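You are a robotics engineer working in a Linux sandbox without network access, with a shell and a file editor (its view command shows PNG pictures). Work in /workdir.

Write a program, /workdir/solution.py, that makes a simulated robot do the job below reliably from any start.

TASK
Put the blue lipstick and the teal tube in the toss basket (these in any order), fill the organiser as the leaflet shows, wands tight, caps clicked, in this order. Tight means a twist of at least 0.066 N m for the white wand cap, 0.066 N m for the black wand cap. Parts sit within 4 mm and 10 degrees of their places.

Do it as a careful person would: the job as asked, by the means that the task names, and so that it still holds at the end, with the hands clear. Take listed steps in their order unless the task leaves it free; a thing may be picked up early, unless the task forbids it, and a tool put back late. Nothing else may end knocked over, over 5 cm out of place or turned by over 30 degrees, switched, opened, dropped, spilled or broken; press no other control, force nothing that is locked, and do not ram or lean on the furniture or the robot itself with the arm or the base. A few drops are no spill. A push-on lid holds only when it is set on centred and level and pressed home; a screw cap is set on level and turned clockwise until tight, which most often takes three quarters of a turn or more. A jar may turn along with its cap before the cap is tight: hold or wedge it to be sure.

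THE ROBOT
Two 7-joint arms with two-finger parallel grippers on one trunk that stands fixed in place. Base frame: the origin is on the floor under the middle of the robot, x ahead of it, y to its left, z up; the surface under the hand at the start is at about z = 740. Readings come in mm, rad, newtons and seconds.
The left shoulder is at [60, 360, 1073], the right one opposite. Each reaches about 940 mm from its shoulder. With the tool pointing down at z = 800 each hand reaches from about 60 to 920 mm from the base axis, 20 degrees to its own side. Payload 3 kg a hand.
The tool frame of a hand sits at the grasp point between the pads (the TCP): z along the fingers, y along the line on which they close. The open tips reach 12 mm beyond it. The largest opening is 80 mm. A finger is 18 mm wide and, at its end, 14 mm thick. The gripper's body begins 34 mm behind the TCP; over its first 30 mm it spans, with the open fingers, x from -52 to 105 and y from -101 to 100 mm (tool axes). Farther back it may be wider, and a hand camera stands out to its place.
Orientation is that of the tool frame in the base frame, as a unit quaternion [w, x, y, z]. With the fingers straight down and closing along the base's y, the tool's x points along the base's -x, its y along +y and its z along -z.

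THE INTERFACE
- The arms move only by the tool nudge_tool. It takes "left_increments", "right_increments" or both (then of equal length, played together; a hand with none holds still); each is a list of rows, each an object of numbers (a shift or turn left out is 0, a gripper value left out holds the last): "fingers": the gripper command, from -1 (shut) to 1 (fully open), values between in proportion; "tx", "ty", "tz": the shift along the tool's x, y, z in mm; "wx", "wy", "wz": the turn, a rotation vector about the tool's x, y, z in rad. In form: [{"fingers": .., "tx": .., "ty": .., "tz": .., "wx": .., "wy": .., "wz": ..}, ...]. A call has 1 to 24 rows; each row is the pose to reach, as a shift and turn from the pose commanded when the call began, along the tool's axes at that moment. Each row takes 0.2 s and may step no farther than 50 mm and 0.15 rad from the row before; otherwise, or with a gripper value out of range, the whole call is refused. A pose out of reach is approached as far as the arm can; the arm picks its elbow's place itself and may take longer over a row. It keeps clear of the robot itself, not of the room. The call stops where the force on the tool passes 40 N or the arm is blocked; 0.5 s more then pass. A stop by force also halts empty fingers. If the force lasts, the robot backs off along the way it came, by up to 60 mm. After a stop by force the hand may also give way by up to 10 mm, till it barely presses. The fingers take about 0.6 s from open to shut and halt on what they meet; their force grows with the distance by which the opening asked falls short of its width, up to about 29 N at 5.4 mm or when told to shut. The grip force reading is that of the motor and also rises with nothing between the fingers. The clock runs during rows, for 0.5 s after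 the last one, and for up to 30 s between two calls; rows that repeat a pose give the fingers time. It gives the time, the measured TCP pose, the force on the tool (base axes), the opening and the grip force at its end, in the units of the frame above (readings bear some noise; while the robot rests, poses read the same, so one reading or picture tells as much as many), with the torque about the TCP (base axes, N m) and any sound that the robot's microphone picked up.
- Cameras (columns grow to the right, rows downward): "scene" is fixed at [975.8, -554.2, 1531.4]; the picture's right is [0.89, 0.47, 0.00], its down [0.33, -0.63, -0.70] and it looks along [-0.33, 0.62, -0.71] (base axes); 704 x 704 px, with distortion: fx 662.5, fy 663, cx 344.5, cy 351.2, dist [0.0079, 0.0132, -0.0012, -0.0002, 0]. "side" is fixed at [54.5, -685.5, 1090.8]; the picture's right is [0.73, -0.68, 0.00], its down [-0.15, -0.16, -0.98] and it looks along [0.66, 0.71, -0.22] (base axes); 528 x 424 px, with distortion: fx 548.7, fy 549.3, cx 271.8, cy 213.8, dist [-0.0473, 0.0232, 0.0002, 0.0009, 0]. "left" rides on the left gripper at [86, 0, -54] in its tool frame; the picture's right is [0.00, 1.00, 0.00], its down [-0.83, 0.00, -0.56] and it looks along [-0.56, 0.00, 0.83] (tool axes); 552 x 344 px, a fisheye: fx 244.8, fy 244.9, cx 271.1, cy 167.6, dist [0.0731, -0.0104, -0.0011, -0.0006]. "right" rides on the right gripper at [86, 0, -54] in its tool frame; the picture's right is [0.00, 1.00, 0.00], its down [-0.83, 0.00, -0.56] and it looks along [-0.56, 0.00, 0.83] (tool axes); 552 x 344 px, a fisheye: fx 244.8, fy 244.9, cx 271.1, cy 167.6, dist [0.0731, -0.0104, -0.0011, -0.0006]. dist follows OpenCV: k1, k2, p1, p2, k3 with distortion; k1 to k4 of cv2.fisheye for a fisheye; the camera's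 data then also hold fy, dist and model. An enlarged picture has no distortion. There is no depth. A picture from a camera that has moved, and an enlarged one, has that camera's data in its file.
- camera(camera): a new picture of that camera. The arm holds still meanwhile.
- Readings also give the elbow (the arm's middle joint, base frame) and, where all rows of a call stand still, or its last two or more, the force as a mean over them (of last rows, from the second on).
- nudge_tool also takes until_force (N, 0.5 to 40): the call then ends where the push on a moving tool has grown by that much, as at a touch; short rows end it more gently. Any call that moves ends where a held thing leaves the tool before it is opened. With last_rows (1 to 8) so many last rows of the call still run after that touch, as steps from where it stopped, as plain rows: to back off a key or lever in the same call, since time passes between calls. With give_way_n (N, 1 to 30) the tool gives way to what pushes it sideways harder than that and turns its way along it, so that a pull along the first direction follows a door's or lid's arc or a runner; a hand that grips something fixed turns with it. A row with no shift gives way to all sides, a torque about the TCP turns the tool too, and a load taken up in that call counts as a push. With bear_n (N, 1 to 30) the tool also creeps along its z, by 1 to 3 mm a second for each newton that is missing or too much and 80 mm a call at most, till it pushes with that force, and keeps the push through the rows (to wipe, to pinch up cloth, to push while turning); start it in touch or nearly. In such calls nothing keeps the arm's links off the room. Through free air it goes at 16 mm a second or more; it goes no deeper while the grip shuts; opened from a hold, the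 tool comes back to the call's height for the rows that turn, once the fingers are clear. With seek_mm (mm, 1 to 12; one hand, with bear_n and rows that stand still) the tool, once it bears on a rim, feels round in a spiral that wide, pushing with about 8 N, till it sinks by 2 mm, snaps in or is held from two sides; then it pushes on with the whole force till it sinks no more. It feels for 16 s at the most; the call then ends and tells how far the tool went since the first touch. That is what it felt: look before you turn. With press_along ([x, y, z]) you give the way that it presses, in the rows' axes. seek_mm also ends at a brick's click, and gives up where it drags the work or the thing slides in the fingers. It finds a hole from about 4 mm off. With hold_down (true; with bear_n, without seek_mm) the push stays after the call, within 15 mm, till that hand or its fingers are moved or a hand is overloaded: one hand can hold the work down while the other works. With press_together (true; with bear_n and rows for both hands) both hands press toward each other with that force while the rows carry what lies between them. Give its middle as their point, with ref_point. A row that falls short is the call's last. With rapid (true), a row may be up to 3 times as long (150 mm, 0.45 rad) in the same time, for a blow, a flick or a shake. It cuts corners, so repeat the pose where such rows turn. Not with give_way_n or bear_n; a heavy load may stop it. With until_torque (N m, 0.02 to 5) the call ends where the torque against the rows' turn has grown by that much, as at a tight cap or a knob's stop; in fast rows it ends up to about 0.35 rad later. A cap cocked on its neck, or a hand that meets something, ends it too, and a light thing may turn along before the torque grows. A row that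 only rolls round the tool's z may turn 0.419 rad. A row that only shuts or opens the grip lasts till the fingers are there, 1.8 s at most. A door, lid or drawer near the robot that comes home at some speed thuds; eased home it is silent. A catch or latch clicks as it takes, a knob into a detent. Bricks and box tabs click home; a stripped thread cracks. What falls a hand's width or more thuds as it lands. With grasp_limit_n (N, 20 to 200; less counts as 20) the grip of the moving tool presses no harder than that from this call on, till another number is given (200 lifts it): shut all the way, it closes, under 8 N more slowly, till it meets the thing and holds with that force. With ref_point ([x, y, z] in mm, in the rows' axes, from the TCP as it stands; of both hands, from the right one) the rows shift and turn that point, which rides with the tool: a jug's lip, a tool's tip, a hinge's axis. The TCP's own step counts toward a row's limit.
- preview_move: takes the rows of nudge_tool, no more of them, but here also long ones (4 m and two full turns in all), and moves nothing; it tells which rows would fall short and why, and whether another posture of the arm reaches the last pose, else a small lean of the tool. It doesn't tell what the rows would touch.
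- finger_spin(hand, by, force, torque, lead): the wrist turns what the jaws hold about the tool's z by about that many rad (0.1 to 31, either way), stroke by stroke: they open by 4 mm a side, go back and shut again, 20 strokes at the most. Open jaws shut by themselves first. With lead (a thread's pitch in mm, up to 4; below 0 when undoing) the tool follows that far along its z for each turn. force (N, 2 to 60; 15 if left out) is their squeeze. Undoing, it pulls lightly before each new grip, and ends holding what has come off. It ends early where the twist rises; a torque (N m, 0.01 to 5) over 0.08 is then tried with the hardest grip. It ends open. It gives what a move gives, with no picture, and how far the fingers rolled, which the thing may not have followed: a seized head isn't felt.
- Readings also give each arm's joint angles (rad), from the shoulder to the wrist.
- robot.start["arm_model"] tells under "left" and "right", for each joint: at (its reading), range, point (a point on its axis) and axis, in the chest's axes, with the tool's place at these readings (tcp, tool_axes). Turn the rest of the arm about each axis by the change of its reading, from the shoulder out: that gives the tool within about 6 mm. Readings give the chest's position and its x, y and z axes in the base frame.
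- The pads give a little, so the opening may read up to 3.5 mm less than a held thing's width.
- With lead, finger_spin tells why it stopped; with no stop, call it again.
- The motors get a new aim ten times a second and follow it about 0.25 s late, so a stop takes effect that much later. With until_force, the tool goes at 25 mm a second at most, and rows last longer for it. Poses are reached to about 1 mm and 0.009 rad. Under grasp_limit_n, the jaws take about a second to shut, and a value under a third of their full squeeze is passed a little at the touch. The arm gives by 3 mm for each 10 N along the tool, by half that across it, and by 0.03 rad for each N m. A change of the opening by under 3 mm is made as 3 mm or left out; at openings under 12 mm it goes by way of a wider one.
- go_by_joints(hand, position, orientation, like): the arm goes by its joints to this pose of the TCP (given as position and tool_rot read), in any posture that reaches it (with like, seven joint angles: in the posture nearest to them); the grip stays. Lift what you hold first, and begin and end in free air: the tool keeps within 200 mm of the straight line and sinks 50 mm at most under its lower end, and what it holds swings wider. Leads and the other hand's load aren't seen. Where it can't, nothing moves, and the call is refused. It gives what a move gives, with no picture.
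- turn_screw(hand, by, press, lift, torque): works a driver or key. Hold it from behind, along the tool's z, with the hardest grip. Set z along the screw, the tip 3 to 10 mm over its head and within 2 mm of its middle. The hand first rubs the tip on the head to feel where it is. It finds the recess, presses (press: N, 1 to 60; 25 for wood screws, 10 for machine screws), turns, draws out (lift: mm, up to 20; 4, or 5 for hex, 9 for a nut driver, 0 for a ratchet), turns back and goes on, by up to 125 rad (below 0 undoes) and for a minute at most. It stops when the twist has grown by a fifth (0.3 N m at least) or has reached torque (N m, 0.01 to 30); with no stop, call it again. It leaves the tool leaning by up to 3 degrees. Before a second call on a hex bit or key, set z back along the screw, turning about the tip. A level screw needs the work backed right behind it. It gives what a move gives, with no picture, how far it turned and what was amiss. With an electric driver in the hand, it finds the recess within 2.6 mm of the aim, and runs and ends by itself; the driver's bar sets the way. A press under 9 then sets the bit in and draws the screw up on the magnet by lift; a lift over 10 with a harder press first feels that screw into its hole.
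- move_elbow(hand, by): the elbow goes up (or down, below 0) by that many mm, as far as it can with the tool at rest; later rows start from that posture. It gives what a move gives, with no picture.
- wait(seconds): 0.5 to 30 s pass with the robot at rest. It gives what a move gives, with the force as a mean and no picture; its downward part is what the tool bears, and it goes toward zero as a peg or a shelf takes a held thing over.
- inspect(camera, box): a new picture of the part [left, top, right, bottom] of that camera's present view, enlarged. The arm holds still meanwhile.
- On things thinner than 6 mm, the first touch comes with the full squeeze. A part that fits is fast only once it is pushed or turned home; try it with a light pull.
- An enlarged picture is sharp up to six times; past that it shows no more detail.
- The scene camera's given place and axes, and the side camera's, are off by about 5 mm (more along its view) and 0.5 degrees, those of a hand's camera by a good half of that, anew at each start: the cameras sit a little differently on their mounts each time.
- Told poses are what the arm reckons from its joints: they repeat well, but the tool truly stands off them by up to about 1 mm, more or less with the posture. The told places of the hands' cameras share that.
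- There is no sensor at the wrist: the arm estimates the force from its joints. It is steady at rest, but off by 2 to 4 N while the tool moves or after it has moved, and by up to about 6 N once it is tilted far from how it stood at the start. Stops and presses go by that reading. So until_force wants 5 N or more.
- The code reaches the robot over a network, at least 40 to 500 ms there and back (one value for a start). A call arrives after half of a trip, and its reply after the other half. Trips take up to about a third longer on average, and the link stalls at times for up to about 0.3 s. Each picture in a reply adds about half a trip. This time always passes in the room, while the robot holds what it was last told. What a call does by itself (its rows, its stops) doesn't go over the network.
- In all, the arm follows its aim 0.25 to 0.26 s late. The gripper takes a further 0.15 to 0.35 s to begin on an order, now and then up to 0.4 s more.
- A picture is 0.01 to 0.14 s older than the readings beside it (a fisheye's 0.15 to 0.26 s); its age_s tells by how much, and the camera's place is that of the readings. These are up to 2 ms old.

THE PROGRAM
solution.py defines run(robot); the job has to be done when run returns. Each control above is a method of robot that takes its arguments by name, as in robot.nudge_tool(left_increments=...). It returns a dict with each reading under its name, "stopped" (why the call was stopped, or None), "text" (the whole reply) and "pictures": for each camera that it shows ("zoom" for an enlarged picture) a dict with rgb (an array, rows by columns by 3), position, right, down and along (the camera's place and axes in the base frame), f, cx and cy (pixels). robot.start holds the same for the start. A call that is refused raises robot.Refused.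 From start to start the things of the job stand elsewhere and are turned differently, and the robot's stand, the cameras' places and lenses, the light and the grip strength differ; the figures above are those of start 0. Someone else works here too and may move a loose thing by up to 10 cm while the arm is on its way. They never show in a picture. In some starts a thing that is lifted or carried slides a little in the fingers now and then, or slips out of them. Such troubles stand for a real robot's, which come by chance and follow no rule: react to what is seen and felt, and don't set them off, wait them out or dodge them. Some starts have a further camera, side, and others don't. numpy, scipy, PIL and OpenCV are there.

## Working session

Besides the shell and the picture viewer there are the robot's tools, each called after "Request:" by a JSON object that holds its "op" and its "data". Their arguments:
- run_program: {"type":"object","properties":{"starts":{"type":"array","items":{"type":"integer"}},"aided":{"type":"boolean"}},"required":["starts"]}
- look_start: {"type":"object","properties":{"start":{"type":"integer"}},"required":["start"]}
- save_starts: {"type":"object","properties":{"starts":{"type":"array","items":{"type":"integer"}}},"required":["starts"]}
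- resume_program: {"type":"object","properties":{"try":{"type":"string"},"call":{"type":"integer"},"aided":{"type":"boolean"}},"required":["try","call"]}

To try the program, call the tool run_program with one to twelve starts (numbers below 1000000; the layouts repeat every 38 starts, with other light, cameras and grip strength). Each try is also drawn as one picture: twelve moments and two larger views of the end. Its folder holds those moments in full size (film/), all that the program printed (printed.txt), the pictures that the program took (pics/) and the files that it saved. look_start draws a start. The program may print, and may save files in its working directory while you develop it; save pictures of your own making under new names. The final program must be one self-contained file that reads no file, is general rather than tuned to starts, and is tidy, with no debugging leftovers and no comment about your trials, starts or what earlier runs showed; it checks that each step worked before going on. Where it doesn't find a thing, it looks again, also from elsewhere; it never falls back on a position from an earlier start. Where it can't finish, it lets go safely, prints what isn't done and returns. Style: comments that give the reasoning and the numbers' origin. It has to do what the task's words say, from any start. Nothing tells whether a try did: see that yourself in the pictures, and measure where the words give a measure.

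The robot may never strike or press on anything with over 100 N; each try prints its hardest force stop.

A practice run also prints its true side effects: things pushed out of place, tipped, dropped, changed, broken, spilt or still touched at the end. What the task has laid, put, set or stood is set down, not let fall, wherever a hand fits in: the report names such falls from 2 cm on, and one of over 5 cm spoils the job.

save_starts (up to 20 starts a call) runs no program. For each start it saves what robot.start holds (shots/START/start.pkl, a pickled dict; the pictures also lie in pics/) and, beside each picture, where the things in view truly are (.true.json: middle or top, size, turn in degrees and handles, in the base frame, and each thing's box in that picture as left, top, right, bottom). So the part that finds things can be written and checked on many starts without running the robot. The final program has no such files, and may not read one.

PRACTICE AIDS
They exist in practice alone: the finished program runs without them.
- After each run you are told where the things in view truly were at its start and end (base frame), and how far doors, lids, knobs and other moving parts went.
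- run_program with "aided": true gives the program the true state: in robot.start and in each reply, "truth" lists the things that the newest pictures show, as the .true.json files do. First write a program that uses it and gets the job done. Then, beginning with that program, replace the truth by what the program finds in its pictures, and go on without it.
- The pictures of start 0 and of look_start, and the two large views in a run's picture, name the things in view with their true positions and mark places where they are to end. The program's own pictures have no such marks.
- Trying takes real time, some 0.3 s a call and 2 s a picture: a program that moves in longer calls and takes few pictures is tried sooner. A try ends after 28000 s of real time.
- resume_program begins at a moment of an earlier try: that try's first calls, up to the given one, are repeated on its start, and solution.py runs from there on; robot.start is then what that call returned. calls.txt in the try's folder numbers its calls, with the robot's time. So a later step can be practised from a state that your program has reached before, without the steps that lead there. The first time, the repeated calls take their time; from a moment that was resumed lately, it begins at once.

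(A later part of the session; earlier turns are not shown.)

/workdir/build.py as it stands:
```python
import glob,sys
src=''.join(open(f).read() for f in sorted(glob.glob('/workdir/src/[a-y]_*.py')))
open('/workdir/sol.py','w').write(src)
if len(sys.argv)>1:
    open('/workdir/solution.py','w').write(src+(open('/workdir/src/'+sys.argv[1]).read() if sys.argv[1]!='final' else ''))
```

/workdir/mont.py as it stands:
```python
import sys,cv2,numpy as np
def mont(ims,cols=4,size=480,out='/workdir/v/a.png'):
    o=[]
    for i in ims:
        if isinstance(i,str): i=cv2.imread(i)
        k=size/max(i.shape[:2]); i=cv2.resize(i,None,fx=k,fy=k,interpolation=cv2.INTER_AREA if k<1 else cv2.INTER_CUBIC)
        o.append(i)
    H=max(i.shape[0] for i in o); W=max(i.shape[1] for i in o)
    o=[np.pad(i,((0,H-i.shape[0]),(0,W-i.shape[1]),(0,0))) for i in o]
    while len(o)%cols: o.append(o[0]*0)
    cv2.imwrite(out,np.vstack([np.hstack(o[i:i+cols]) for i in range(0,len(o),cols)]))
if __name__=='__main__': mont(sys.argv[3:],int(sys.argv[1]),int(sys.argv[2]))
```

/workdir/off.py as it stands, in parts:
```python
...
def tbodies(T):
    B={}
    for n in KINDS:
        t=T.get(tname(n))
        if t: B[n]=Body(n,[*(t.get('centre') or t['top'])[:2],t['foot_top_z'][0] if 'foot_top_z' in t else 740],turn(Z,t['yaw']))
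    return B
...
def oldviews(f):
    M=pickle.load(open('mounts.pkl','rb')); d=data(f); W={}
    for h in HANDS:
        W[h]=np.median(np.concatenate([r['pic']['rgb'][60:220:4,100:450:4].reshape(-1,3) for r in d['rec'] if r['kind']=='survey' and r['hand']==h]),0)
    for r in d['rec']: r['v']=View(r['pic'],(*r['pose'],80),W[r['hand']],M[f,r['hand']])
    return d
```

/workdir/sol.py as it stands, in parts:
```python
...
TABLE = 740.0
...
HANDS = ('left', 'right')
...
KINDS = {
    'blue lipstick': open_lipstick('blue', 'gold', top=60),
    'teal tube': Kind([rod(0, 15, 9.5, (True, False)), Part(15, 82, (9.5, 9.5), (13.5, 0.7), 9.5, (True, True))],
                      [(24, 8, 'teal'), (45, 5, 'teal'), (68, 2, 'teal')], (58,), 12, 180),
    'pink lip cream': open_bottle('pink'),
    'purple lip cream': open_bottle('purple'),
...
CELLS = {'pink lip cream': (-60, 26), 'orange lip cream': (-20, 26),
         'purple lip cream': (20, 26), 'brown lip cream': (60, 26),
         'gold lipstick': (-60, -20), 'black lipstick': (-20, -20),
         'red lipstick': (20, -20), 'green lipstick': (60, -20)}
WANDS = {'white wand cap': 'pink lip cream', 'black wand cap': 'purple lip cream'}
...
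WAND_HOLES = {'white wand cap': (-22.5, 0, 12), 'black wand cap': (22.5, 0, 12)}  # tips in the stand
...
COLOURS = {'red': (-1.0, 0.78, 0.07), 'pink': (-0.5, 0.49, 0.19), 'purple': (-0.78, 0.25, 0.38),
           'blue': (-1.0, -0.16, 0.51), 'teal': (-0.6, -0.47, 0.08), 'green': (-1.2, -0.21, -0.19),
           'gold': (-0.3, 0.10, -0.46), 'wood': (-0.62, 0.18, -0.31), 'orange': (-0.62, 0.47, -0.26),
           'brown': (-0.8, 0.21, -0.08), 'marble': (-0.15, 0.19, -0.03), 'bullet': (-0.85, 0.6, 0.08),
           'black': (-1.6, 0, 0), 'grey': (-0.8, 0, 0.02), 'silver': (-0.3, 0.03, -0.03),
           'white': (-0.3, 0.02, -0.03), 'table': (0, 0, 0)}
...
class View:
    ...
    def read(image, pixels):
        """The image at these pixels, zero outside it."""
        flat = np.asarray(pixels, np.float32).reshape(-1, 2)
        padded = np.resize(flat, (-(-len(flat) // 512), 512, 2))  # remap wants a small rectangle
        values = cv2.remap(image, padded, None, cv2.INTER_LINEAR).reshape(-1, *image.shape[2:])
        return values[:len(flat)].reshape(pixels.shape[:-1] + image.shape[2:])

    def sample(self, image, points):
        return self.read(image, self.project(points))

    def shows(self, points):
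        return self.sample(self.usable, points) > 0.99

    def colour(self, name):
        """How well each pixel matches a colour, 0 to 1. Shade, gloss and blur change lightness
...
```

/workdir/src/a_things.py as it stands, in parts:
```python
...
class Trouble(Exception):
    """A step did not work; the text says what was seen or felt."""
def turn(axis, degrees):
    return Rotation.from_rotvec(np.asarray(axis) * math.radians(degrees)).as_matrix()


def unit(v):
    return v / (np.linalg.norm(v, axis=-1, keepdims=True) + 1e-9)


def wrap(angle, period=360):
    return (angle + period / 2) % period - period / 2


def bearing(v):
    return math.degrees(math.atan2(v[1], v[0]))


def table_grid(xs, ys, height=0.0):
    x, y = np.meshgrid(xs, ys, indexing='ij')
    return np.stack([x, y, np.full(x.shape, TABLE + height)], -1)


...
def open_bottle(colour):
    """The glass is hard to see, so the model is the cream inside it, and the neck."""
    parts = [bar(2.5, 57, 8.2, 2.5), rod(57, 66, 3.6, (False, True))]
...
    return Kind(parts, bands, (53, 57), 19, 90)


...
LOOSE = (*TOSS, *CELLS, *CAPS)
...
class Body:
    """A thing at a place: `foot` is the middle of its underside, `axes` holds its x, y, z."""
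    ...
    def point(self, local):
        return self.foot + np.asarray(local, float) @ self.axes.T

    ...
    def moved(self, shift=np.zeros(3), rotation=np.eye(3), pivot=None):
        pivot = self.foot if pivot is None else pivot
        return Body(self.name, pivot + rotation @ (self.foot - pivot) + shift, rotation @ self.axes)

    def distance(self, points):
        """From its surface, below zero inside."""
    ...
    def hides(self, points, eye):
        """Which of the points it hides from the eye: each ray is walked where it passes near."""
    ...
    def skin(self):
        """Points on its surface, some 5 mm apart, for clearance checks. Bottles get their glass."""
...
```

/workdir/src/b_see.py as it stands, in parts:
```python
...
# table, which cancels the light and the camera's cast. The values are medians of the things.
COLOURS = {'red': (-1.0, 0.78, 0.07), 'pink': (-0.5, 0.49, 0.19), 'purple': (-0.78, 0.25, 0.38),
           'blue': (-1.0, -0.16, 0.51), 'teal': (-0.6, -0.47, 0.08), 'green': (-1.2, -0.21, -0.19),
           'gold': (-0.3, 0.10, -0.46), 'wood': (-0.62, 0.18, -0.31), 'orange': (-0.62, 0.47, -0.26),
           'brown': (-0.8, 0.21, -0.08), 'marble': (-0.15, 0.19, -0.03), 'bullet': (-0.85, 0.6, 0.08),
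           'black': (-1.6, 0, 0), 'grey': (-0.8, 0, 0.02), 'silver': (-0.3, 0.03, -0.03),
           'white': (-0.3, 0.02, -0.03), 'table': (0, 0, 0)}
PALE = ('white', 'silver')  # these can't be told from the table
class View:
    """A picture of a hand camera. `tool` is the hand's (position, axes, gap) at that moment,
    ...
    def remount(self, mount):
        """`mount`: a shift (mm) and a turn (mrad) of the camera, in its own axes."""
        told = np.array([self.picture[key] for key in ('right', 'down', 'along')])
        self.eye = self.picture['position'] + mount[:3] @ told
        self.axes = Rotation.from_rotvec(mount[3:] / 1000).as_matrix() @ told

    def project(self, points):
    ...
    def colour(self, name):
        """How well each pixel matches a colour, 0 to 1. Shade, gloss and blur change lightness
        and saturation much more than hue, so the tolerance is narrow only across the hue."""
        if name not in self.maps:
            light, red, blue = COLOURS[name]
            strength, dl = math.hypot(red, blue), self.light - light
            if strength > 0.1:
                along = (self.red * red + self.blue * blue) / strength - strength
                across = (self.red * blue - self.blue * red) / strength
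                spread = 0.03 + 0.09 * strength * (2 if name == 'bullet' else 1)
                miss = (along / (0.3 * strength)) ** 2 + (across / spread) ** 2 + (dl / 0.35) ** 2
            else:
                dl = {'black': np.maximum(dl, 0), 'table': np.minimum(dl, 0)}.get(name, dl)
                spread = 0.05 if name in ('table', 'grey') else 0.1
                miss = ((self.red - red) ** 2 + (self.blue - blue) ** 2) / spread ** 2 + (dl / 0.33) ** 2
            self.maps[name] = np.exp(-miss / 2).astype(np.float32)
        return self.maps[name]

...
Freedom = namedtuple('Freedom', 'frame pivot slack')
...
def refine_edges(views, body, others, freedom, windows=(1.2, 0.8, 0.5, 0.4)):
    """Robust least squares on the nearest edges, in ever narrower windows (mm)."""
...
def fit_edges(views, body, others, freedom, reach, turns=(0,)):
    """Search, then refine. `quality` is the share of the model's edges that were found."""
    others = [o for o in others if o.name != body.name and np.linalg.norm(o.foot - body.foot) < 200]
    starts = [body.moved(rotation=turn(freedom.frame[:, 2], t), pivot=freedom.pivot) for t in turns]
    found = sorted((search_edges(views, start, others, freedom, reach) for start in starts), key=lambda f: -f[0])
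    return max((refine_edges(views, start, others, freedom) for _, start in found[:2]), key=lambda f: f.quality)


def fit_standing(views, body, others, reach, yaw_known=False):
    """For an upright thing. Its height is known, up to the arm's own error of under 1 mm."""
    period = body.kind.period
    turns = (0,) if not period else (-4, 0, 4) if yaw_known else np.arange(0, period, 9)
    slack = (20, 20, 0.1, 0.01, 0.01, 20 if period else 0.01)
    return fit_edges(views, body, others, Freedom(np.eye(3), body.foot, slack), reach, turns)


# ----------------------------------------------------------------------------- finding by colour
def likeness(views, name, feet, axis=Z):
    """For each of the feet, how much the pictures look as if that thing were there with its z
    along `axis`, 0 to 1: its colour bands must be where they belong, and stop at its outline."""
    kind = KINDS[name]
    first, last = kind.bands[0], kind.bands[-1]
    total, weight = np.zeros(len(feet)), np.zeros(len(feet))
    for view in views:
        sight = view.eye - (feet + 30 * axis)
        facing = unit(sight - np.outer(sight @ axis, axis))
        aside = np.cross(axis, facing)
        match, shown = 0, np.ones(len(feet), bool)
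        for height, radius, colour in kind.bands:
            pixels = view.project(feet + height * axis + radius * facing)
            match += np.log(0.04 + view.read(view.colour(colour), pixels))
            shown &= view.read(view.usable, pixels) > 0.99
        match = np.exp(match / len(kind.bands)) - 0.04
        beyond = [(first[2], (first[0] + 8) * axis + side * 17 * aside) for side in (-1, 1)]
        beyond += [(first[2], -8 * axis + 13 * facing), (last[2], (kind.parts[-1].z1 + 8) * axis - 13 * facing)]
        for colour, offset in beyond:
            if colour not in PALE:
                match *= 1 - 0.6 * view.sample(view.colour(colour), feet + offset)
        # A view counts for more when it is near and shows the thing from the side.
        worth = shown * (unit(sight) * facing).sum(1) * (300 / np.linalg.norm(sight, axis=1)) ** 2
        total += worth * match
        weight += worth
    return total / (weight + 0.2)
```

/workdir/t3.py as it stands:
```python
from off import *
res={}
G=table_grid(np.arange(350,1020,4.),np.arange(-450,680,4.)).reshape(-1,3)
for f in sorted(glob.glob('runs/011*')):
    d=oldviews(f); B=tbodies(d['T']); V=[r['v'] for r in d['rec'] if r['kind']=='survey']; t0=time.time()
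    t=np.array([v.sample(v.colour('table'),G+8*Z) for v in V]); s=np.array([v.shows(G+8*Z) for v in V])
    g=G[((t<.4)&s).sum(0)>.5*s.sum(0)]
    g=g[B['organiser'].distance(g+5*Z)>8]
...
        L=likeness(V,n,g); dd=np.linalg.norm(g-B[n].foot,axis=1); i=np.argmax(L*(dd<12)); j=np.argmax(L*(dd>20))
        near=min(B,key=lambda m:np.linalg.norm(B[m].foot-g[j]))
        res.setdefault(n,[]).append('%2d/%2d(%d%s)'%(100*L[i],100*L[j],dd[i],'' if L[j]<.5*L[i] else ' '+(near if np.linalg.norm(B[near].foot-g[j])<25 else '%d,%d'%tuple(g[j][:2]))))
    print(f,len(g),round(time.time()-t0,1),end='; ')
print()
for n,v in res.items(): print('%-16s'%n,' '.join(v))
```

```bash
cd /workdir; ls src; export OMP_NUM_THREADS=1; python - <<'E'
import re
s=open('src/a_things.py').read()
s=s.replace("bands = [(h, 8, colour) for h in (12, 30, 48)] + [(64, 2, 'black')]","bands = [(h, 8, colour) for h in (10, 24, 38, 52)]")
open('src/a_things.py','w').write(s)
E
python build.py; sed -i 's/for n in LOOSE:/for n in [n for n in LOOSE if "pink" in n or "purple" in n]:/' t3.py; python t3.py | tail -2
cat > t4.py <<'E'
from off import *
res={}
for f in sorted(glob.glob('runs/011*')):
    d=oldviews(f); B=tbodies(d['T'])
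    for r in d['rec']:
        v=r['v']
        for n in LOOSE:
            b=B[n]; s=v.eye-b.foot
            if np.linalg.norm(s)>420 or np.hypot(*s[:2])<80: continue
            for h,rad,c in b.kind.bands:
                p=(b.foot+h*Z+rad*unit(s*[1,1,0]))[None]
                if v.shows(p)[0] and not any(o.hides(p,v.eye)[0] for o in B.values() if o is not b and np.linalg.norm(o.foot-b.foot)<150):
                    res.setdefault(c,[]).append([v.sample(m,p)[0] for m in(v.light,v.red,v.blue,v.colour(c))])
for c,v in res.items():
    v=np.array(v); print('%-7s'%c,len(v),COLOURS[c],'l',np.percentile(v[:,0],[10,50,90]),'sat',np.percentile(np.hypot(v[:,1],v[:,2]),[10,50,90]),'ab',np.median(v[:,1:3],0),'hue',np.percentile(wrap(np.degrees(np.arctan2(v[:,2],v[:,1]))-bearing(COLOURS[c][1:])),[10,50,90]).round(0),'m',np.percentile(v[:,3],[10,50]))
E
python t4.py
```

```text
a_things.py
b_see.py
pink lip cream   71/35(5) 27/32(6 678,490) 65/31(4) 70/37(2 730,646) 52/33(2 726,642) 68/34(5 730,546) 56/35(3 734,546) 62/33(5 734,542) 67/34(3 730,594) 58/35(4 726,538) 59/32(3 730,542) 71/36(2 678,490)
purple lip cream 52/14(6) 40/17(8) 20/18(8 purple lip cream) 57/15(5) 43/ 2(3) 58/ 7(3) 47/ 3(5) 44/11(2) 39/ 5(4) 36/10(5) 45/27(7 purple lip cream) 44/20(5)
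teal    91 (-0.6, -0.47, 0.08) l [-0.69 -0.61 -0.46] sat [0.42 0.49 0.53] ab [-0.48  0.08] hue [-2. -1.  1.] m [0.76 0.93]
purple  144 (-0.78, 0.25, 0.38) l [-0.88 -0.7  -0.45] sat [0.19 0.38 0.61] ab [0.22 0.32] hue [-8. -1.  4.] m [0.05 0.48]
gold    343 (-0.3, 0.1, -0.46) l [-0.51 -0.34 -0.23] sat [0.4  0.47 0.51] ab [ 0.11 -0.46] hue [-0.  1.  4.] m [0.64 0.93]
silver  99 (-0.3, 0.03, -0.03) l [-0.42 -0.23 -0.  ] sat [0.01 0.03 0.13] ab [ 0.02 -0.02] hue [-131.   -1.   45.] m [0.45 0.8 ]
bullet  133 (-0.85, 0.6, 0.08) l [-1.18 -0.92 -0.67] sat [0.45 0.69 0.96] ab [0.69 0.06] hue [-27.  -3.   8.] m [0.07 0.29]
black   193 (-1.6, 0, 0) l [-1.73 -1.46 -1.  ] sat [0.01 0.02 0.05] ab [ 0.01 -0.01] hue [-113.  -52.   90.] m [0.18 0.85]
red     199 (-1.0, 0.78, 0.07) l [-1.21 -1.01 -0.82] sat [0.48 0.7  0.88] ab [0.7  0.06] hue [-2. -0.  2.] m [0.39 0.79]
orange  129 (-0.62, 0.47, -0.26) l [-0.81 -0.65 -0.4 ] sat [0.3  0.49 0.64] ab [ 0.44 -0.21] hue [-3.  3.  9.] m [0.18 0.71]
brown   134 (-0.8, 0.21, -0.08) l [-1.02 -0.85 -0.6 ] sat [0.12 0.2  0.33] ab [ 0.19 -0.07] hue [-5.  0.  6.] m [0.09 0.66]
blue    78 (-1.0, -0.16, 0.51) l [-1.22 -1.   -0.82] sat [0.4  0.48 0.57] ab [-0.12  0.47] hue [-5. -2.  1.] m [0.44 0.83]
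pink    146 (-0.5, 0.49, 0.19) l [-0.61 -0.48 -0.3 ] sat [0.26 0.48 0.62] ab [0.45 0.17] hue [-3. -0.  2.] m [0.22 0.82]
green   160 (-1.2, -0.21, -0.19) l [-1.41 -1.23 -1.02] sat [0.19 0.26 0.32] ab [-0.19 -0.17] hue [-6. -2.  5.] m [0.36 0.78]
```

```bash
cd /workdir; for r in 009_start4 010_start4 012_start4; do echo == $r; ls runs/$r; cut -c1-210 runs/$r/calls.txt | tail -22; done; tail -14 runs/012_start4/log.txt | cut -c1-330
```

```text
== 009_start4
calls.txt
film
film.png
log.txt
pics
printed.txt
solution.py
10 16.5 s nudge_tool
11 16.6 s camera
12 18.4 s nudge_tool
13 20.0 s nudge_tool
14 21.7 s nudge_tool
15 22.9 s nudge_tool
16 25.0 s nudge_tool
17 26.9 s nudge_tool
18 28.1 s nudge_tool
19 29.8 s nudge_tool
20 31.2 s nudge_tool
21 31.4 s inspect
22 34.2 s nudge_tool
23 34.4 s inspect
24 37.4 s nudge_tool
25 38.7 s nudge_tool
26 40.0 s nudge_tool
27 41.2 s nudge_tool
28 42.5 s nudge_tool
29 42.6 s inspect
30 69.6 s finger_spin
31 69.8 s inspect
== 010_start4
calls.txt
film
film.png
log.txt
pics
printed.txt
solution.py
37 82.4 s nudge_tool
38 84.2 s nudge_tool
39 86.1 s nudge_tool
40 88.0 s nudge_tool
41 89.8 s nudge_tool
42 91.7 s nudge_tool
43 93.4 s nudge_tool
44 95.2 s nudge_tool
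45 97.1 s nudge_tool
46 99.0 s nudge_tool
47 100.9 s nudge_tool
48 102.7 s nudge_tool
49 104.6 s nudge_tool
50 106.4 s nudge_tool
51 108.3 s nudge_tool
52 110.2 s nudge_tool
53 112.0 s nudge_tool
54 113.9 s nudge_tool
55 115.8 s nudge_tool
56 117.6 s nudge_tool
57 119.5 s nudge_tool
58 119.7 s inspect
== 012_start4
calls.txt
film
film.png
log.txt
pics
printed.txt
solution.py
16 25.7 s nudge_tool
17 25.9 s inspect
18 27.6 s nudge_tool
19 29.9 s nudge_tool
20 31.7 s nudge_tool
21 31.9 s inspect
22 34.1 s nudge_tool
23 35.5 s nudge_tool
24 37.0 s nudge_tool
25 39.3 s nudge_tool
26 41.5 s nudge_tool
27 43.0 s nudge_tool
28 44.6 s nudge_tool
29 47.0 s nudge_tool
30 48.5 s nudge_tool
31 48.7 s inspect
32 50.5 s nudge_tool
33 52.1 s nudge_tool
34 56.1 s nudge_tool
35 58.9 s nudge_tool
36 60.3 s nudge_tool
37 60.5 s inspect
     [([808.0, 393.0, 762.0], -176.0, 0, [740.0, 784.0])]
left -> [808. 393. 900.] err [-0.9 -1.   0.1] [-2. -4.  0.] F [0.4, 1.4, -0.3] [-0.21, 0.12, 0.06] gap 18.9 40.0 t 44.6 []
left -> [652.2  80.2 900. ] err [-0.8 -1.   0.1] [-0.1 -4.  -4.2] F [1.5, 1.0, 0.3] [-0.17, 0.12, 0.01] gap 18.9 40.2 t 47.0 []
left -> [652.2  80.2 862. ] err [-0.1 -0.4 -0.2] [-0.1 -4.  -4.2] F [2.0, 1.9, 0.9] [-0.23, 0.28, 0.02] gap 18.9 40.0 t 48.5 []
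     [([652.0, 80.0, 784.0], 153.0, 0, [750.0, 818.0]), ([653.0, 81.0, 845.0], 180.0, 1, [822.0, 867.0])]
left -> [652.2  80.2 812. ] err [ 0.1 -0.3 31.8] [-0.1 -2.  -4.2] F [1.5, 2.2, 1.8] [-0.26, 0.11, -0.1] gap 18.9 39.8 t 50.5 ["stopped in row 5 (left hand): the force on the tool changed by as much as was asked; the commanded pose now lies on the row's line, as far along as the tool got"]
     [([652.0, 80.0, 784.0], 153.0, 0, [750.0, 818.0]), ([653.0, 81.0, 827.0], 180.0, 1, [805.0, 849.0])]
left -> [652.2  80.2 812. ] err [ 0.4 -1.5 31.3] [-4.1 -3.9 -0. ] F [1.0, 2.4, 0.2] [-0.19, 0.16, -0.05] gap 18.9 39.7 t 52.1 ["stopped in row 4 (left hand): the force on the tool changed by as much as was asked; the commanded pose now lies on the row's line, as far along as the tool got"]
     [([653.0, 80.0, 784.0], 153.0, 0, [750.0, 818.0]), ([653.0, 79.0, 826.0], 179.0, 0, [804.0, 848.0])]
left -> [652.2  80.2 810. ] err [ 0.9  0.1 11. ] [-2.1 -3.9  0. ] F [-0.3, 2.2, 19.1] [-0.08, 0.44, 0.02] gap 18.9 40.1 t 56.1 ['heard: snap']
     [([653.0, 81.0, 784.0], 153.0, 1, [750.0, 818.0]), ([654.0, 81.0, 804.0], 179.0, 1, [782.0, 826.0])]
left -> [652.2  80.2 810. ] err [ 0.8  0.2 11.3] [-2.1 -3.9  0. ] F [1.7, 1.2, 0.7] [-0.03, 0.43, -0.1] gap 25.9 0.0 t 58.9 []
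left -> [652.2  80.2 900. ] err [-0.5  0.9 -0.1] [6.2 5.8 0. ] F [0.7, 1.1, 0.1] [-0.2, 0.08, 0.03] gap 25.9 0.0 t 60.3 []
     [([653.0, 81.0, 784.0], 153.0, 0, [750.0, 818.0]), ([653.0, 81.0, 804.0], 179.0, 0, [782.0, 826.0])]
```

```bash
cd /workdir; cat runs/009_start4/printed.txt | cut -c1-260 | tail -30; echo; cat runs/010_start4/printed.txt runs/010_start4/log.txt 2>/dev/null| cut -c1-260 | tail -22
```

```text
right -> [697.6  76.6 841.3] err [ 0.2  0.6 -0.1] [-1.3 -4.2  4.3] F [2.0, 3.3, -1.3] [0.02, -0.05, -0.02] gap 18.4 39.9 t 100.9 []
     [([668.0, 19.0, 755.0], -94.0, 0), ([698.0, 77.0, 783.0], 160.0, 1), ([698.0, 77.0, 806.0], 111.0, 1)] 0.284
right -> [697.6  76.6 841.3] err [ 0.   0.5 -0.2] [ 0.7 -6.2  2.6] F [0.8, 1.7, 0.5] [0.21, -0.27, -0.04] gap 18.4 39.7 t 102.7 []
     [([668.0, 19.0, 755.0], -94.0, 0), ([698.0, 77.0, 783.0], 160.0, 1), ([698.0, 77.0, 806.0], 102.0, 1)] 0.426
right -> [697.6  76.6 841.3] err [ 0.1  0.6 -0.1] [-1.6 -6.5  4.3] F [1.8, 2.2, 0.4] [0.1, -0.08, -0.15] gap 18.4 39.9 t 104.6 []
     [([668.0, 19.0, 755.0], -94.0, 0), ([698.0, 77.0, 783.0], 159.0, 1), ([698.0, 77.0, 806.0], 93.0, 1)] 0.565
right -> [697.6  76.6 841.3] err [ 0.1  0.5 -0.1] [ 0.1 -6.8  4.3] F [3.7, 1.4, 1.7] [0.16, -0.01, -0.11] gap 18.4 39.8 t 106.4 []
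     [([668.0, 19.0, 755.0], -94.0, 0), ([698.0, 77.0, 783.0], 159.0, 1), ([698.0, 77.0, 806.0], 85.0, 1)] 0.705
right -> [697.6  76.6 841.3] err [-0.1  0.4 -0.2] [ 1.6 -9.3  7.8] F [1.7, 2.3, 0.5] [-0.13, -0.11, 0.0] gap 18.4 40.3 t 108.3 []
     [([668.0, 19.0, 755.0], -94.0, 0), ([698.0, 77.0, 783.0], 158.0, 1), ([698.0, 77.0, 806.0], 76.0, 1)] 0.843
right -> [697.6  76.6 841.3] err [ 0.2  0.2 -0.2] [ 1.8 -5.7  7.8] F [2.9, 2.2, 1.0] [-0.04, -0.08, 0.07] gap 18.4 40.4 t 110.2 []
     [([668.0, 19.0, 755.0], -94.0, 0), ([698.0, 77.0, 783.0], 158.0, 1), ([698.0, 77.0, 806.0], 68.0, 1)] 0.979
right -> [697.6  76.6 841.3] err [ 0.2 -1.2 -0.3] [-6.1 -4.  20. ] F [0.1, -2.2, 0.8] [-0.07, 0.13, 0.52] gap 18.6 39.8 t 112.0 []
     [([663.0, 20.0, 755.0], -99.0, 0), ([698.0, 75.0, 783.0], 151.0, 1), ([698.0, 75.0, 805.0], 60.0, 1)] 1.112
right -> [697.6  76.6 841.3] err [ 0.3 -2.2 -0.2] [-9.3 -0.6 21.3] F [0.8, -3.9, 1.2] [-0.3, -0.07, 0.42] gap 18.6 40.2 t 113.9 []
     [([656.0, 24.0, 755.0], -107.0, 0), ([698.0, 74.0, 783.0], 143.0, 1), ([698.0, 74.0, 805.0], 52.0, 1)] 1.25
right -> [697.6  76.6 841.3] err [ 0.1 -3.1 -0.3] [-10.9   0.7  16.8] F [1.4, -6.0, 2.4] [-0.19, 0.14, 0.47] gap 18.6 39.8 t 115.8 []
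     [([648.0, 30.0, 755.0], -116.0, 0), ([698.0, 73.0, 783.0], 134.0, 1), ([698.0, 73.0, 805.0], 44.0, 1)] 1.393
right -> [697.6  76.6 841.3] err [-0.8 -3.2 -0.2] [-8.1 -2.4 20.1] F [-0.2, -5.7, 1.4] [-0.25, 0.19, 0.63] gap 18.6 39.8 t 117.6 []
     [([642.0, 37.0, 755.0], -124.0, 0), ([697.0, 73.0, 783.0], 126.0, 1), ([697.0, 73.0, 805.0], 35.0, 1)] 1.529
right -> [697.6  76.6 841.3] err [-0.7 -3.  -0.2] [-10.4   1.7  15. ] F [-0.2, -4.7, 0.3] [-0.14, 0.17, 0.58] gap 18.6 40.7 t 119.5 []
     [([637.0, 46.0, 755.0], -133.0, 0), ([697.0, 73.0, 783.0], 117.0, 1), ([697.0, 73.0, 805.0], 27.0, 1)] 1.674
```

```bash
cd /workdir; python - <<'E'
s=open('src/b_see.py').read()
s=s.replace("""                along = (self.red * red + self.blue * blue) / strength - strength
                across = (self.red * blue - self.blue * red) / strength
                spread = 0.03 + 0.09 * strength * (2 if name == 'bullet' else 1)
                miss = (along / (0.3 * strength)) ** 2 + (across / spread) ** 2 + (dl / 0.35) ** 2
""","""                along = np.maximum((self.red * red + self.blue * blue) / strength, 0.01)
                across = (self.red * blue - self.blue * red) / strength
                spread = 0.02 + along * (0.3 if name == 'bullet' else 0.09)
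                miss = (np.log(along / strength) / 0.42) ** 2 + (across / spread) ** 2 + (dl / 0.35) ** 2
""")
s=s.replace("'purple': (-0.78, 0.25, 0.38)","'purple': (-0.7, 0.23, 0.33)").replace("'red': (-1.0, 0.78, 0.07)","'red': (-1.0, 0.72, 0.06)").replace("'orange': (-0.62, 0.47, -0.26)","'orange': (-0.65, 0.45, -0.23)").replace("'bullet': (-0.85, 0.6, 0.08)","'bullet': (-0.9, 0.68, 0.06)").replace("'black': (-1.6, 0, 0)","'black': (-1.45, 0, 0)").replace("'blue': (-1.0, -0.16, 0.51)","'blue': (-1.0, -0.13, 0.48)").replace("'pink': (-0.5, 0.49, 0.19)","'pink': (-0.5, 0.46, 0.18)")
s=s.replace("""        beyond = [(first[2], (first[0] + 8) * axis + side * 17 * aside) for side in (-1, 1)]""","""        beyond = [(first[2], (first[0] + 10) * axis + side * 15 * aside) for side in (-1, 1)]""")
s=s[:s.index("# ----------------------------------------------------------------------------- finding by colour")]
open('src/b_see.py','w').write(s.rstrip('\n')+'\n')
E
cat > src/c_find.py <<'E'


# ----------------------------------------------------------------------------- finding by colour
AREA = (330, 1030, -520, 700)  # the table as far as the hands reach: x from, to, y from, to
# The leaflet is an A3 sheet leaning back at 60 degrees. Its reddish drawings of the organiser
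# cover these rectangles: across from, to (rightward from its middle), up from, to.
DRAWINGS = ((-195, -103, 25, 60), (-92, 45, 20, 70), (59, 197, 28, 103), (-192, -100, 160, 195),
            (-92, 0, 155, 190), (10, 100, 155, 190), (108, 200, 160, 195))
LEAFLET_UP = np.array([0.5, 0, 0.866])


def likeness(views, name, feet, axis=Z):
    """For each of the feet, how much the pictures look as if that thing were there with its z
    along `axis`, 0 to 1: its colour bands must be where they belong, and stop at its outline."""
    kind = KINDS[name]
    first, last = kind.bands[0], kind.bands[-1]
    total, weight = np.zeros(len(feet)), np.zeros(len(feet))
    for view in views:
        sight = view.eye - (feet + 30 * axis)
        facing = unit(sight - np.outer(sight @ axis, axis))
        aside = np.cross(axis, facing)
        match, shown = 0, np.ones(len(feet), bool)
        for height, radius, colour in kind.bands:
            pixels = view.project(feet + height * axis + radius * facing)
            match += np.log(0.04 + view.read(view.colour(colour), pixels))
            shown &= view.read(view.usable, pixels) > 0.99
        match = np.exp(match / len(kind.bands)) - 0.04
        beyond = [(first[2], (first[0] + 10) * axis + side * 15 * aside) for side in (-1, 1)]
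        beyond += [(first[2], -8 * axis + 13 * facing), (last[2], (kind.parts[-1].z1 + 8) * axis - 13 * facing)]
        for colour, offset in beyond:
            if colour not in PALE:
                match *= 1 - 0.6 * view.sample(view.colour(colour), feet + offset)
        # A view counts for more when it is near and shows the thing from the side.
        worth = shown * (unit(sight) * facing).sum(1) * (300 / np.linalg.norm(sight, axis=1)) ** 2
        total += worth * match
        weight += worth
    return total / (weight + 0.2)


def looks_like(views, body):
    return likeness(views, body.name, body.foot[None], body.axes[:, 2])[0]


def blend(views, image_of, points):
    """The mean over the views that show each point, the near ones counting for more."""
    total = weight = 0
    for view in views:
        pixels = view.project(points)
        worth = view.read(view.usable, pixels) * (300 / np.linalg.norm(points - view.eye, axis=-1)) ** 3
        total, weight = total + worth * view.read(image_of(view), pixels), weight + worth
    return total / (weight + 0.03)


def top_pattern(name, u, v):
    """Where a big thing's top has its colour, and the regions where it must not."""
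    half = KINDS[name].parts[0].head
    out = np.maximum(abs(u) - half[0], abs(v) - half[1])
    around = (out > 5) & (out < 14)
    if name == 'organiser':
        cell = np.min([np.maximum(abs(u - x), abs(v - y)) for x, y in CELLS.values()], 0)
        return (out < -1) & (cell > 15), [cell < 11, around]
    return (out < -1) & (out > -12), [around]


def find_big(views, name, colour, count):
    """The `count` best places for the organiser, the basket or the stand, as (score, body),
    by matching its top in the plane at its height."""
    grid = table_grid(np.arange(AREA[0] - 100, AREA[1] + 100, 3.0), np.arange(AREA[2] - 100, AREA[3] + 100, 3.0),
                      KINDS[name].parts[0].z1)
    image = blend(views, lambda view: view.colour(colour), grid).astype(np.float32)
    offsets = table_grid(*[np.arange(-120, 121, 3.0)] * 2) * (1, 1, 0)
    yaws, scores = np.arange(0, 180, 5), []
    for yaw in yaws:
        inside, outsides = top_pattern(name, *(offsets @ turn(Z, yaw)).transpose(2, 0, 1)[:2])
        pattern = inside / inside.sum() - sum(o / o.sum() for o in outsides) / len(outsides)
        scores.append(cv2.filter2D(image, -1, pattern.astype(np.float32), borderType=cv2.BORDER_CONSTANT))
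    best, found = np.max(scores, 0), []
    for _ in range(count):
        at = np.unravel_index(best.argmax(), best.shape)
        yaw = yaws[np.argmax([score[at] for score in scores])]
        found.append((best[at], Body(name, (*grid[at][:2], TABLE), turn(Z, yaw))))
        best[np.linalg.norm(grid - grid[at], axis=-1) < 50] = -1
    return found


def facing_front(views, organiser):
    """The cells look the same from both sides; the gold word KEEP marks the front."""
    flipped = organiser.moved(rotation=turn(Z, 180), pivot=organiser.point((0, 3, 0)))
    word = np.array([(x, y, 30) for x in range(-18, 19) for y in range(-46, -37)], float)
    return max((organiser, flipped), key=lambda body: blend(views, View.gold, body.point(word)).mean())


def find_leaflet(views):
    """The leaflet as (middle of its foot, axes), by sweeping its plane through the pictures."""
    across, up = np.arange(-AREA[3], -AREA[2], 6.0), np.arange(8, 205, 8.0)
    u, v = np.meshgrid(np.arange(-222, 223, 6.0), up, indexing='ij')
    pattern = sum((u > a) & (u < b) & (v > c) & (v < d) for a, b, c, d in DRAWINGS).astype(np.float32)
    reddish = {view: np.clip(view.red / 0.12, 0, 1) for view in views}

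    def match(x, yaw):
        axes = turn(Z, yaw)
        points = (x, 0, TABLE) - across[:, None, None] * axes[:, 1] + up[:, None] * (axes @ LEAFLET_UP)
        image = blend(views, reddish.get, points).astype(np.float32)
        scores = cv2.matchTemplate(image, pattern - pattern.mean(), cv2.TM_CCORR)[:, 0]
        return scores.max(), x, yaw, (x, 0, TABLE) - (across[scores.argmax()] + 222) * axes[:, 1]

    _, x, _, _ = max(match(x, 0) for x in range(700, 1080, 10))
    _, _, yaw, foot = max(match(x + dx, yaw) for dx in range(-15, 16, 3) for yaw in range(-6, 7, 2))
    return foot, turn(Z, yaw)


def leaflet_points(foot, axes):
    """Its face, 4 mm proud for the error of the sweep, and the sides of its easel."""
    face = [u * Y + v * LEAFLET_UP for u in range(-216, 217, 12) for v in range(0, 301, 12)]
    sides = [(0.5 * v, u, h) for u in (-216, 216) for v in range(0, 301, 30) for h in np.arange(0, 0.866 * v, 20)]
    return foot + (np.array(face + sides) - 4 * X) @ axes.T


def under_leaflet(leaflet, points, margin):
    local = (points - leaflet[0]) @ leaflet[1]
    return (local[..., 0] > -margin) & (abs(local[..., 1]) < 216 + margin)


def bare_share(views, points):
    """In what share of the views one sees bare table top through each point."""
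    def bare(view):
        if 'bare' not in view.maps:
            ground = (view.colour('table') > 0.25) | (view.colour('wood') > 0.1)
            view.maps['bare'] = cv2.erode(ground.astype(np.float32), np.ones((3, 3)))
        return view.maps['bare']
    return blend(views, bare, points)


def find_clutter(views, known, leaflet):
    """What else stands about, as points on its hull, and the spots where the table is clear.
    Where the table is hidden something stands, no higher than where the pictures see past it."""
    grid = table_grid(np.arange(AREA[0], AREA[1] + 100, 10.0), np.arange(AREA[2] - 60, AREA[3] + 100, 10.0))
    bare = bare_share(views, grid + 4 * Z) > 0.4
    taken = ~bare & (np.cumsum(bare, 0) > 0) & ~under_leaflet(leaflet, grid, 25)  # not before the table's edge
    for body in known:
        taken &= body.distance(grid + 20 * Z) > 22
    taken = cv2.morphologyEx(taken.astype(np.uint8), cv2.MORPH_OPEN, np.ones((2, 2))) > 0
    levels = np.arange(15, 280, 15.0)
    columns = grid[taken][:, None] + levels[:, None] * Z
    solid = np.zeros(taken.shape + levels.shape, bool)
    solid[taken] = np.cumsum(bare_share(views, columns) > 0.4, 1) == 0
    core = np.all([np.roll(solid, s, axis) for axis, s in ((0, 1), (0, -1), (1, 1), (1, -1), (2, -1))], 0)
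    clear = cv2.erode((bare & ~under_leaflet(leaflet, grid, 0)).astype(np.uint8), np.ones((9, 9)), borderValue=0) > 0
    return (grid[:, :, None] + levels[:, None] * Z)[solid & ~core], grid[clear]


def open_places(views, known, leaflet, area=AREA):
    """Where on the table a small thing could be: not bare, and not taken by a known thing."""
    feet = table_grid(np.arange(area[0], area[1], 3.0), np.arange(area[2], area[3], 3.0)).reshape(-1, 3)
    feet = feet[(bare_share(views, feet + 12 * Z) < 0.6) & ~under_leaflet(leaflet, feet, 5)]
    for body in known:
        feet = feet[body.distance(feet + 12 * Z) > 8]
    return feet


def find_standing(views, names, feet, wrong=()):
    """Gives each name its best place, as {name: (score, body)}. The surest goes first, and no
    two share a place; `wrong` are bodies that a close look has refuted."""
    scores, found = {name: likeness(views, name, feet) for name in names}, {}
    for body in wrong:
        if body.name in scores:
            scores[body.name] *= np.linalg.norm(feet - body.foot, axis=1) > 25
    while scores and len(feet):
        name = max(scores, key=lambda n: scores[n].max())
        score = scores.pop(name)
        apart = np.linalg.norm(feet - feet[score.argmax()], axis=1)
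        peak = np.maximum(score - 0.7 * score.max(), 0) * (apart < 12) + 1e-9 * (apart == 0)
        found[name] = score.max(), Body(name, peak @ feet / peak.sum())
        for other in scores.values():
            other *= apart > 18
    return found


def find_stand(views, wands):
    """The wand stand: wood of its size, with these wands in their holes."""
    def worth(stand):
        return math.prod(looks_like(views, wand_in(stand, name)) for name in wands)

    stands = []
    for score, body in find_big(views, 'stand', 'wood', 6):
        fit = fit_standing(views, body, [], 9, yaw_known=True)
        stands += [(score * fit.quality, fit.body.moved(rotation=turn(Z, t))) for t in (0, 180)]
    return max(((score * worth(stand), stand) for score, stand in stands), key=lambda s: s[0])


def wand_in(stand, name):
    return Body(name, stand.point(WAND_HOLES[name]), stand.axes)


def calibrate(views, organiser):
    """The mount of one camera from its pictures of the organiser, taken at different yaws: only
    the true mount lets all of them agree on where the organiser is. Returns (mount, organiser)."""
    matches = []
    for view in views:
        loose = Freedom(np.eye(3), organiser.point((0, 0, 30)), (20, 20, 10, 1, 1, 10))
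        starts = [fit_edges([view], organiser.moved(lift * Z), [], loose, 16, (-4, 0, 4)) for lift in (-6, 0, 6)]
        fit = refine_edges([view], max(starts, key=lambda f: f.quality).body, [], loose)
        if fit.quality < 0.3:
            raise Trouble('the organiser is not clear in a calibration picture')
        matches += fit.matches

    def placed(x):
        return organiser.moved((x[6], x[7], 0), turn(Z, x[8]))

    def misses(x):
        result = [x[:3] / 6, x[3:6] / 10]  # the mounts are off by some mm and some mrad
        for view, points, pixels, normals, weights in matches:
            view.remount(x[:6])
            result.append(((view.project(placed(x).point(points)) - pixels) * normals).sum(1) * weights / 0.3)
        return np.concatenate(result)

    solution = least_squares(misses, np.zeros(9), loss='soft_l1')
    if np.percentile(abs(solution.fun[6:]), 80) > 1.5:
        raise Trouble('the calibration pictures disagree about the organiser')
    return solution.x[:6], placed(solution.x)
E
python build.py
cat > t5.py <<'E'
from off import *
ims=[]
for f in sorted(glob.glob('runs/011*')):
    d=oldviews(f); B=tbodies(d['T']); V=[r['v'] for r in d['rec'] if r['kind']=='survey']; t0=time.time()
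    e=lambda b:'%s %.0f'%((b.foot-B[b.name].foot)[:2].round(0),wrap(b.yaw-B[b.name].yaw,180 if b.name!='organiser' else 360))
    M={h:np.zeros(6) for h in HANDS}
    for r in d['rec']: r['v'].remount(M[r['hand']])
    o=find_big(V,'organiser','marble',2); s='%s org %.2f/%.2f %s'%(f[-2:],o[0][0],o[1][0],e(o[0][1])); o=o[0][1]
    for h in HANDS:
        C=[r['v'] for r in d['rec'] if r['kind']=='calib' and r['hand']==h]
        try: M[h],o2=calibrate(C,o); o=facing_front(C,o2); s+=' cal '+e(o)+str((M[h]-pickle.load(open('mounts.pkl','rb'))[f,h])[:3].round(1))
        except Trouble as t: s+=' FAIL '+str(t)[:20]
    for r in d['rec']: r['v'].remount(M[r['hand']])
    t1=time.time()
    b=find_big(V,'basket','grey',3); F=[fit_standing(V,x[1],[],9,True) for x in b]; s+=' bas '+' '.join('%.2f,%.2f'%(x[0],y.quality) for x,y in zip(b,F))+e(F[0].body)
    sc,st=find_stand(V,WANDS); s+=' stand %.3f %s'%(sc,e(wand_in(st,'white wand cap')))
    t2=time.time(); L=find_leaflet(V); s+=' leaf %s %.0f'%(L[0][:2].round(),bearing(L[1][:,0]))
    K=[o,F[0].body,st]; t3=time.time()
    R=find_standing(V,LOOSE,open_places(V,K,L)); E={n:np.linalg.norm(b.foot-B[n].foot) for n,(q,b) in R.items()}
    s+=' loose min %.2f err %.0f %s'%(min(q for q,b in R.values()),max(E.values()),[n for n in E if E[n]>8]); t4=time.time()
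    C,free=find_clutter(V,K+[b for q,b in R.values()],L)
    print(s,len(C),np.diff([t0,t1,t2,t3,t4,time.time()]).round(1))
    im=np.full((480,840,3),255,np.uint8); px=lambda p:(int((850-p[1])*.58),int((1140-p[0])*.58))
    for p in free: cv2.circle(im,px(p),1,(0,200,0),-1)
    for p in C[np.argsort(C[:,2])]: cv2.circle(im,px(p),3,(int(255-(p[2]-740)*.9),0,int((p[2]-740)*.9)),-1)
    for p in np.vstack([leaflet_points(*L)]+[b.skin() for b in K+[b for q,b in R.values()]]): cv2.circle(im,px(p),1,(0,0,0),-1)
    ims.append(im)
mont(ims[:6],2,700)
E
export OMP_NUM_THREADS=1; python t5.py
```

```text
40 org 0.65/0.35 [-2. -1.] -1 cal [ 0. -0.] -0[-0.1  0.   0.2] cal [1. 0.] -0[-2.4  0.4 -1.2] bas 0.48,0.82 0.46,0.34 0.32,0.32[-1. -1.] 2 stand 0.000 [-14.  -3.] -7 leaf [925.  28.] -4 loose min 0.48 err 4 [] 1538 [2.3 2.7 0.5 0.8 0.1]
43 org 0.65/0.34 [-2. -4.] -179 cal [1. 1.] 1[-2.9  0.8  1.5] cal [-1.  3.] 1[ 0.6 -0.6  1.2] bas 0.55,0.72 0.38,0.38 0.30,0.40[4. 4.] 1 stand 0.000 [-20. 664.] 4 leaf [885. -26.] -2 loose min 0.29 err 8 ['gold cap', 'purple lip cream'] 2876 [2.1 2.7 0.6 0.9 0.1]
45 org 0.69/0.36 [-3.  1.] 1 cal [ 1. -1.] 0[-0.9 -0.4 -0.3] cal [-70.  57.] 27[-37.8   7.3   4.3] bas 0.21,0.26 0.17,0.31 0.17,0.13[37. 53.] 26 stand 0.000 [-48. 697.] 0 leaf [945. 196.] -4 loose min 0.22 err 10 ['black cap'] 1557 [2.4 2.9 0.6 1.2 0.1]
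46 org 0.64/0.34 [ 2. -5.] -180 cal [0. 1.] -0[ 0.1 -0.   1.1] cal [ 1. -1.] -0[0.4 0.1 0.2] bas 0.39,0.62 0.17,0.48 0.17,0.22[-0. -2.] 1 stand 0.001 [-45. 675.] 5 leaf [935. 160.] -4 loose min 0.41 err 6 [] 2223 [2.1 2.7 0.5 0.8 0.1]
54 org 0.64/0.33 [-6. -6.] -180 cal [-1. -1.] 0[-0.3 -0.5  0.7] cal [ 1. -2.] -1[ 1.5 -0.  -0.3] bas 0.40,0.66 0.30,0.38 0.23,0.29[ 1. -1.] -4 stand 0.000 [-29. -51.] 4 leaf [933. 184.] -2 loose min 0.47 err 5 [] 2390 [2.2 3.  0.6 1.  0.1]
60 org 0.54/0.29 [1. 4.] -180 cal [-0.  1.] 0[-0.2 -0.1 -0.8] cal [-1. -0.] -0[-0.2  0.7  1.1] bas 0.49,0.81 0.41,0.35 0.26,0.41[-1.  1.] 1 stand 0.000 [-38. 711.] -1 leaf [929.  88.] -4 loose min 0.39 err 2 [] 2187 [2.2 2.6 0.5 0.8 0.1]
62 org 0.59/0.31 [-3. -8.] 179 cal [-1. -1.] 0[-0.4 -1.1 -0.2] cal [ 2. -1.] -0[-0.1 -0.1  0.3] bas 0.44,0.75 0.40,0.35 0.26,0.39[ 1. -1.] -0 stand 0.001 [-18.  14.] 1 leaf [936.  -2.] -4 loose min 0.45 err 6 [] 2755 [2.  2.8 0.6 0.9 0.1]
66 org 0.63/0.31 [-2.  3.] 3 FAIL the calibration pict cal [  4. -95.] -47[67.  23.2 14.5] bas 0.38,0.35 0.24,0.34 0.18,0.17[103. 963.] -75 stand 0.000 [-78. 757.] -7 leaf [922. -80.] -6 loose min 0.07 err 455 ['brown lip cream', 'purple lip cream', 'orange lip cream'] 2616 [2.4 2.7 0.5 1.3 0.1]
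67 org 0.60/0.34 [0. 1.] -178 cal [1. 0.] -0[0.3 1.3 0.6] cal [0. 1.] -0[ 0.  -0.1  0.4] bas 0.49,0.82 0.47,0.32 0.33,0.28[-0.  1.] 1 stand 0.002 [-106.  775.] -3 leaf [712. 201.] -6 loose min 0.01 err 473 ['gold cap', 'gold lipstick', 'teal tube'] 2044 [2.1 2.7 0.5 0.7 0.1]
71 org 0.58/0.31 [-2.  3.] 179 FAIL the calibration pict cal [-1. -1.] -0[1.3 0.4 0.5] bas 0.49,0.79 0.42,0.38 0.27,0.39[-1. -0.] -1 stand 0.001 [-41.  21.] 15 leaf [903. 117.] -6 loose min 0.35 err 5 [] 2673 [2.3 2.9 0.6 0.8 0.1]
72 org 0.61/0.32 [0. 0.] -178 cal [-1.  0.] -0[-0.8 -0.4  0.7] cal [-0. -1.] -0[ 0.1 -0.9 -1.8] bas 0.53,0.80 0.41,0.32 0.28,0.39[-1. -3.] 0 stand 0.000 [-39. 668.] 5 leaf [731. -38.] 6 loose min 0.00 err 374 ['purple lip cream'] 1936 [2.2 2.8 0.5 0.9 0.1]
74 org 0.59/0.32 [-2. -2.] -179 cal [-0.  0.] 0[-0.2 -0.   0.4] cal [-1. -0.] 1[-1.2 -1.1 -0.2] bas 0.55,0.79 0.37,0.37 0.31,0.34[ 1. -1.] -0 stand 0.000 [-19. -45.] -1 leaf [823. -74.] 0 loose min 0.43 err 3 [] 2725 [2.2 3.1 0.6 0.9 0.1]
```

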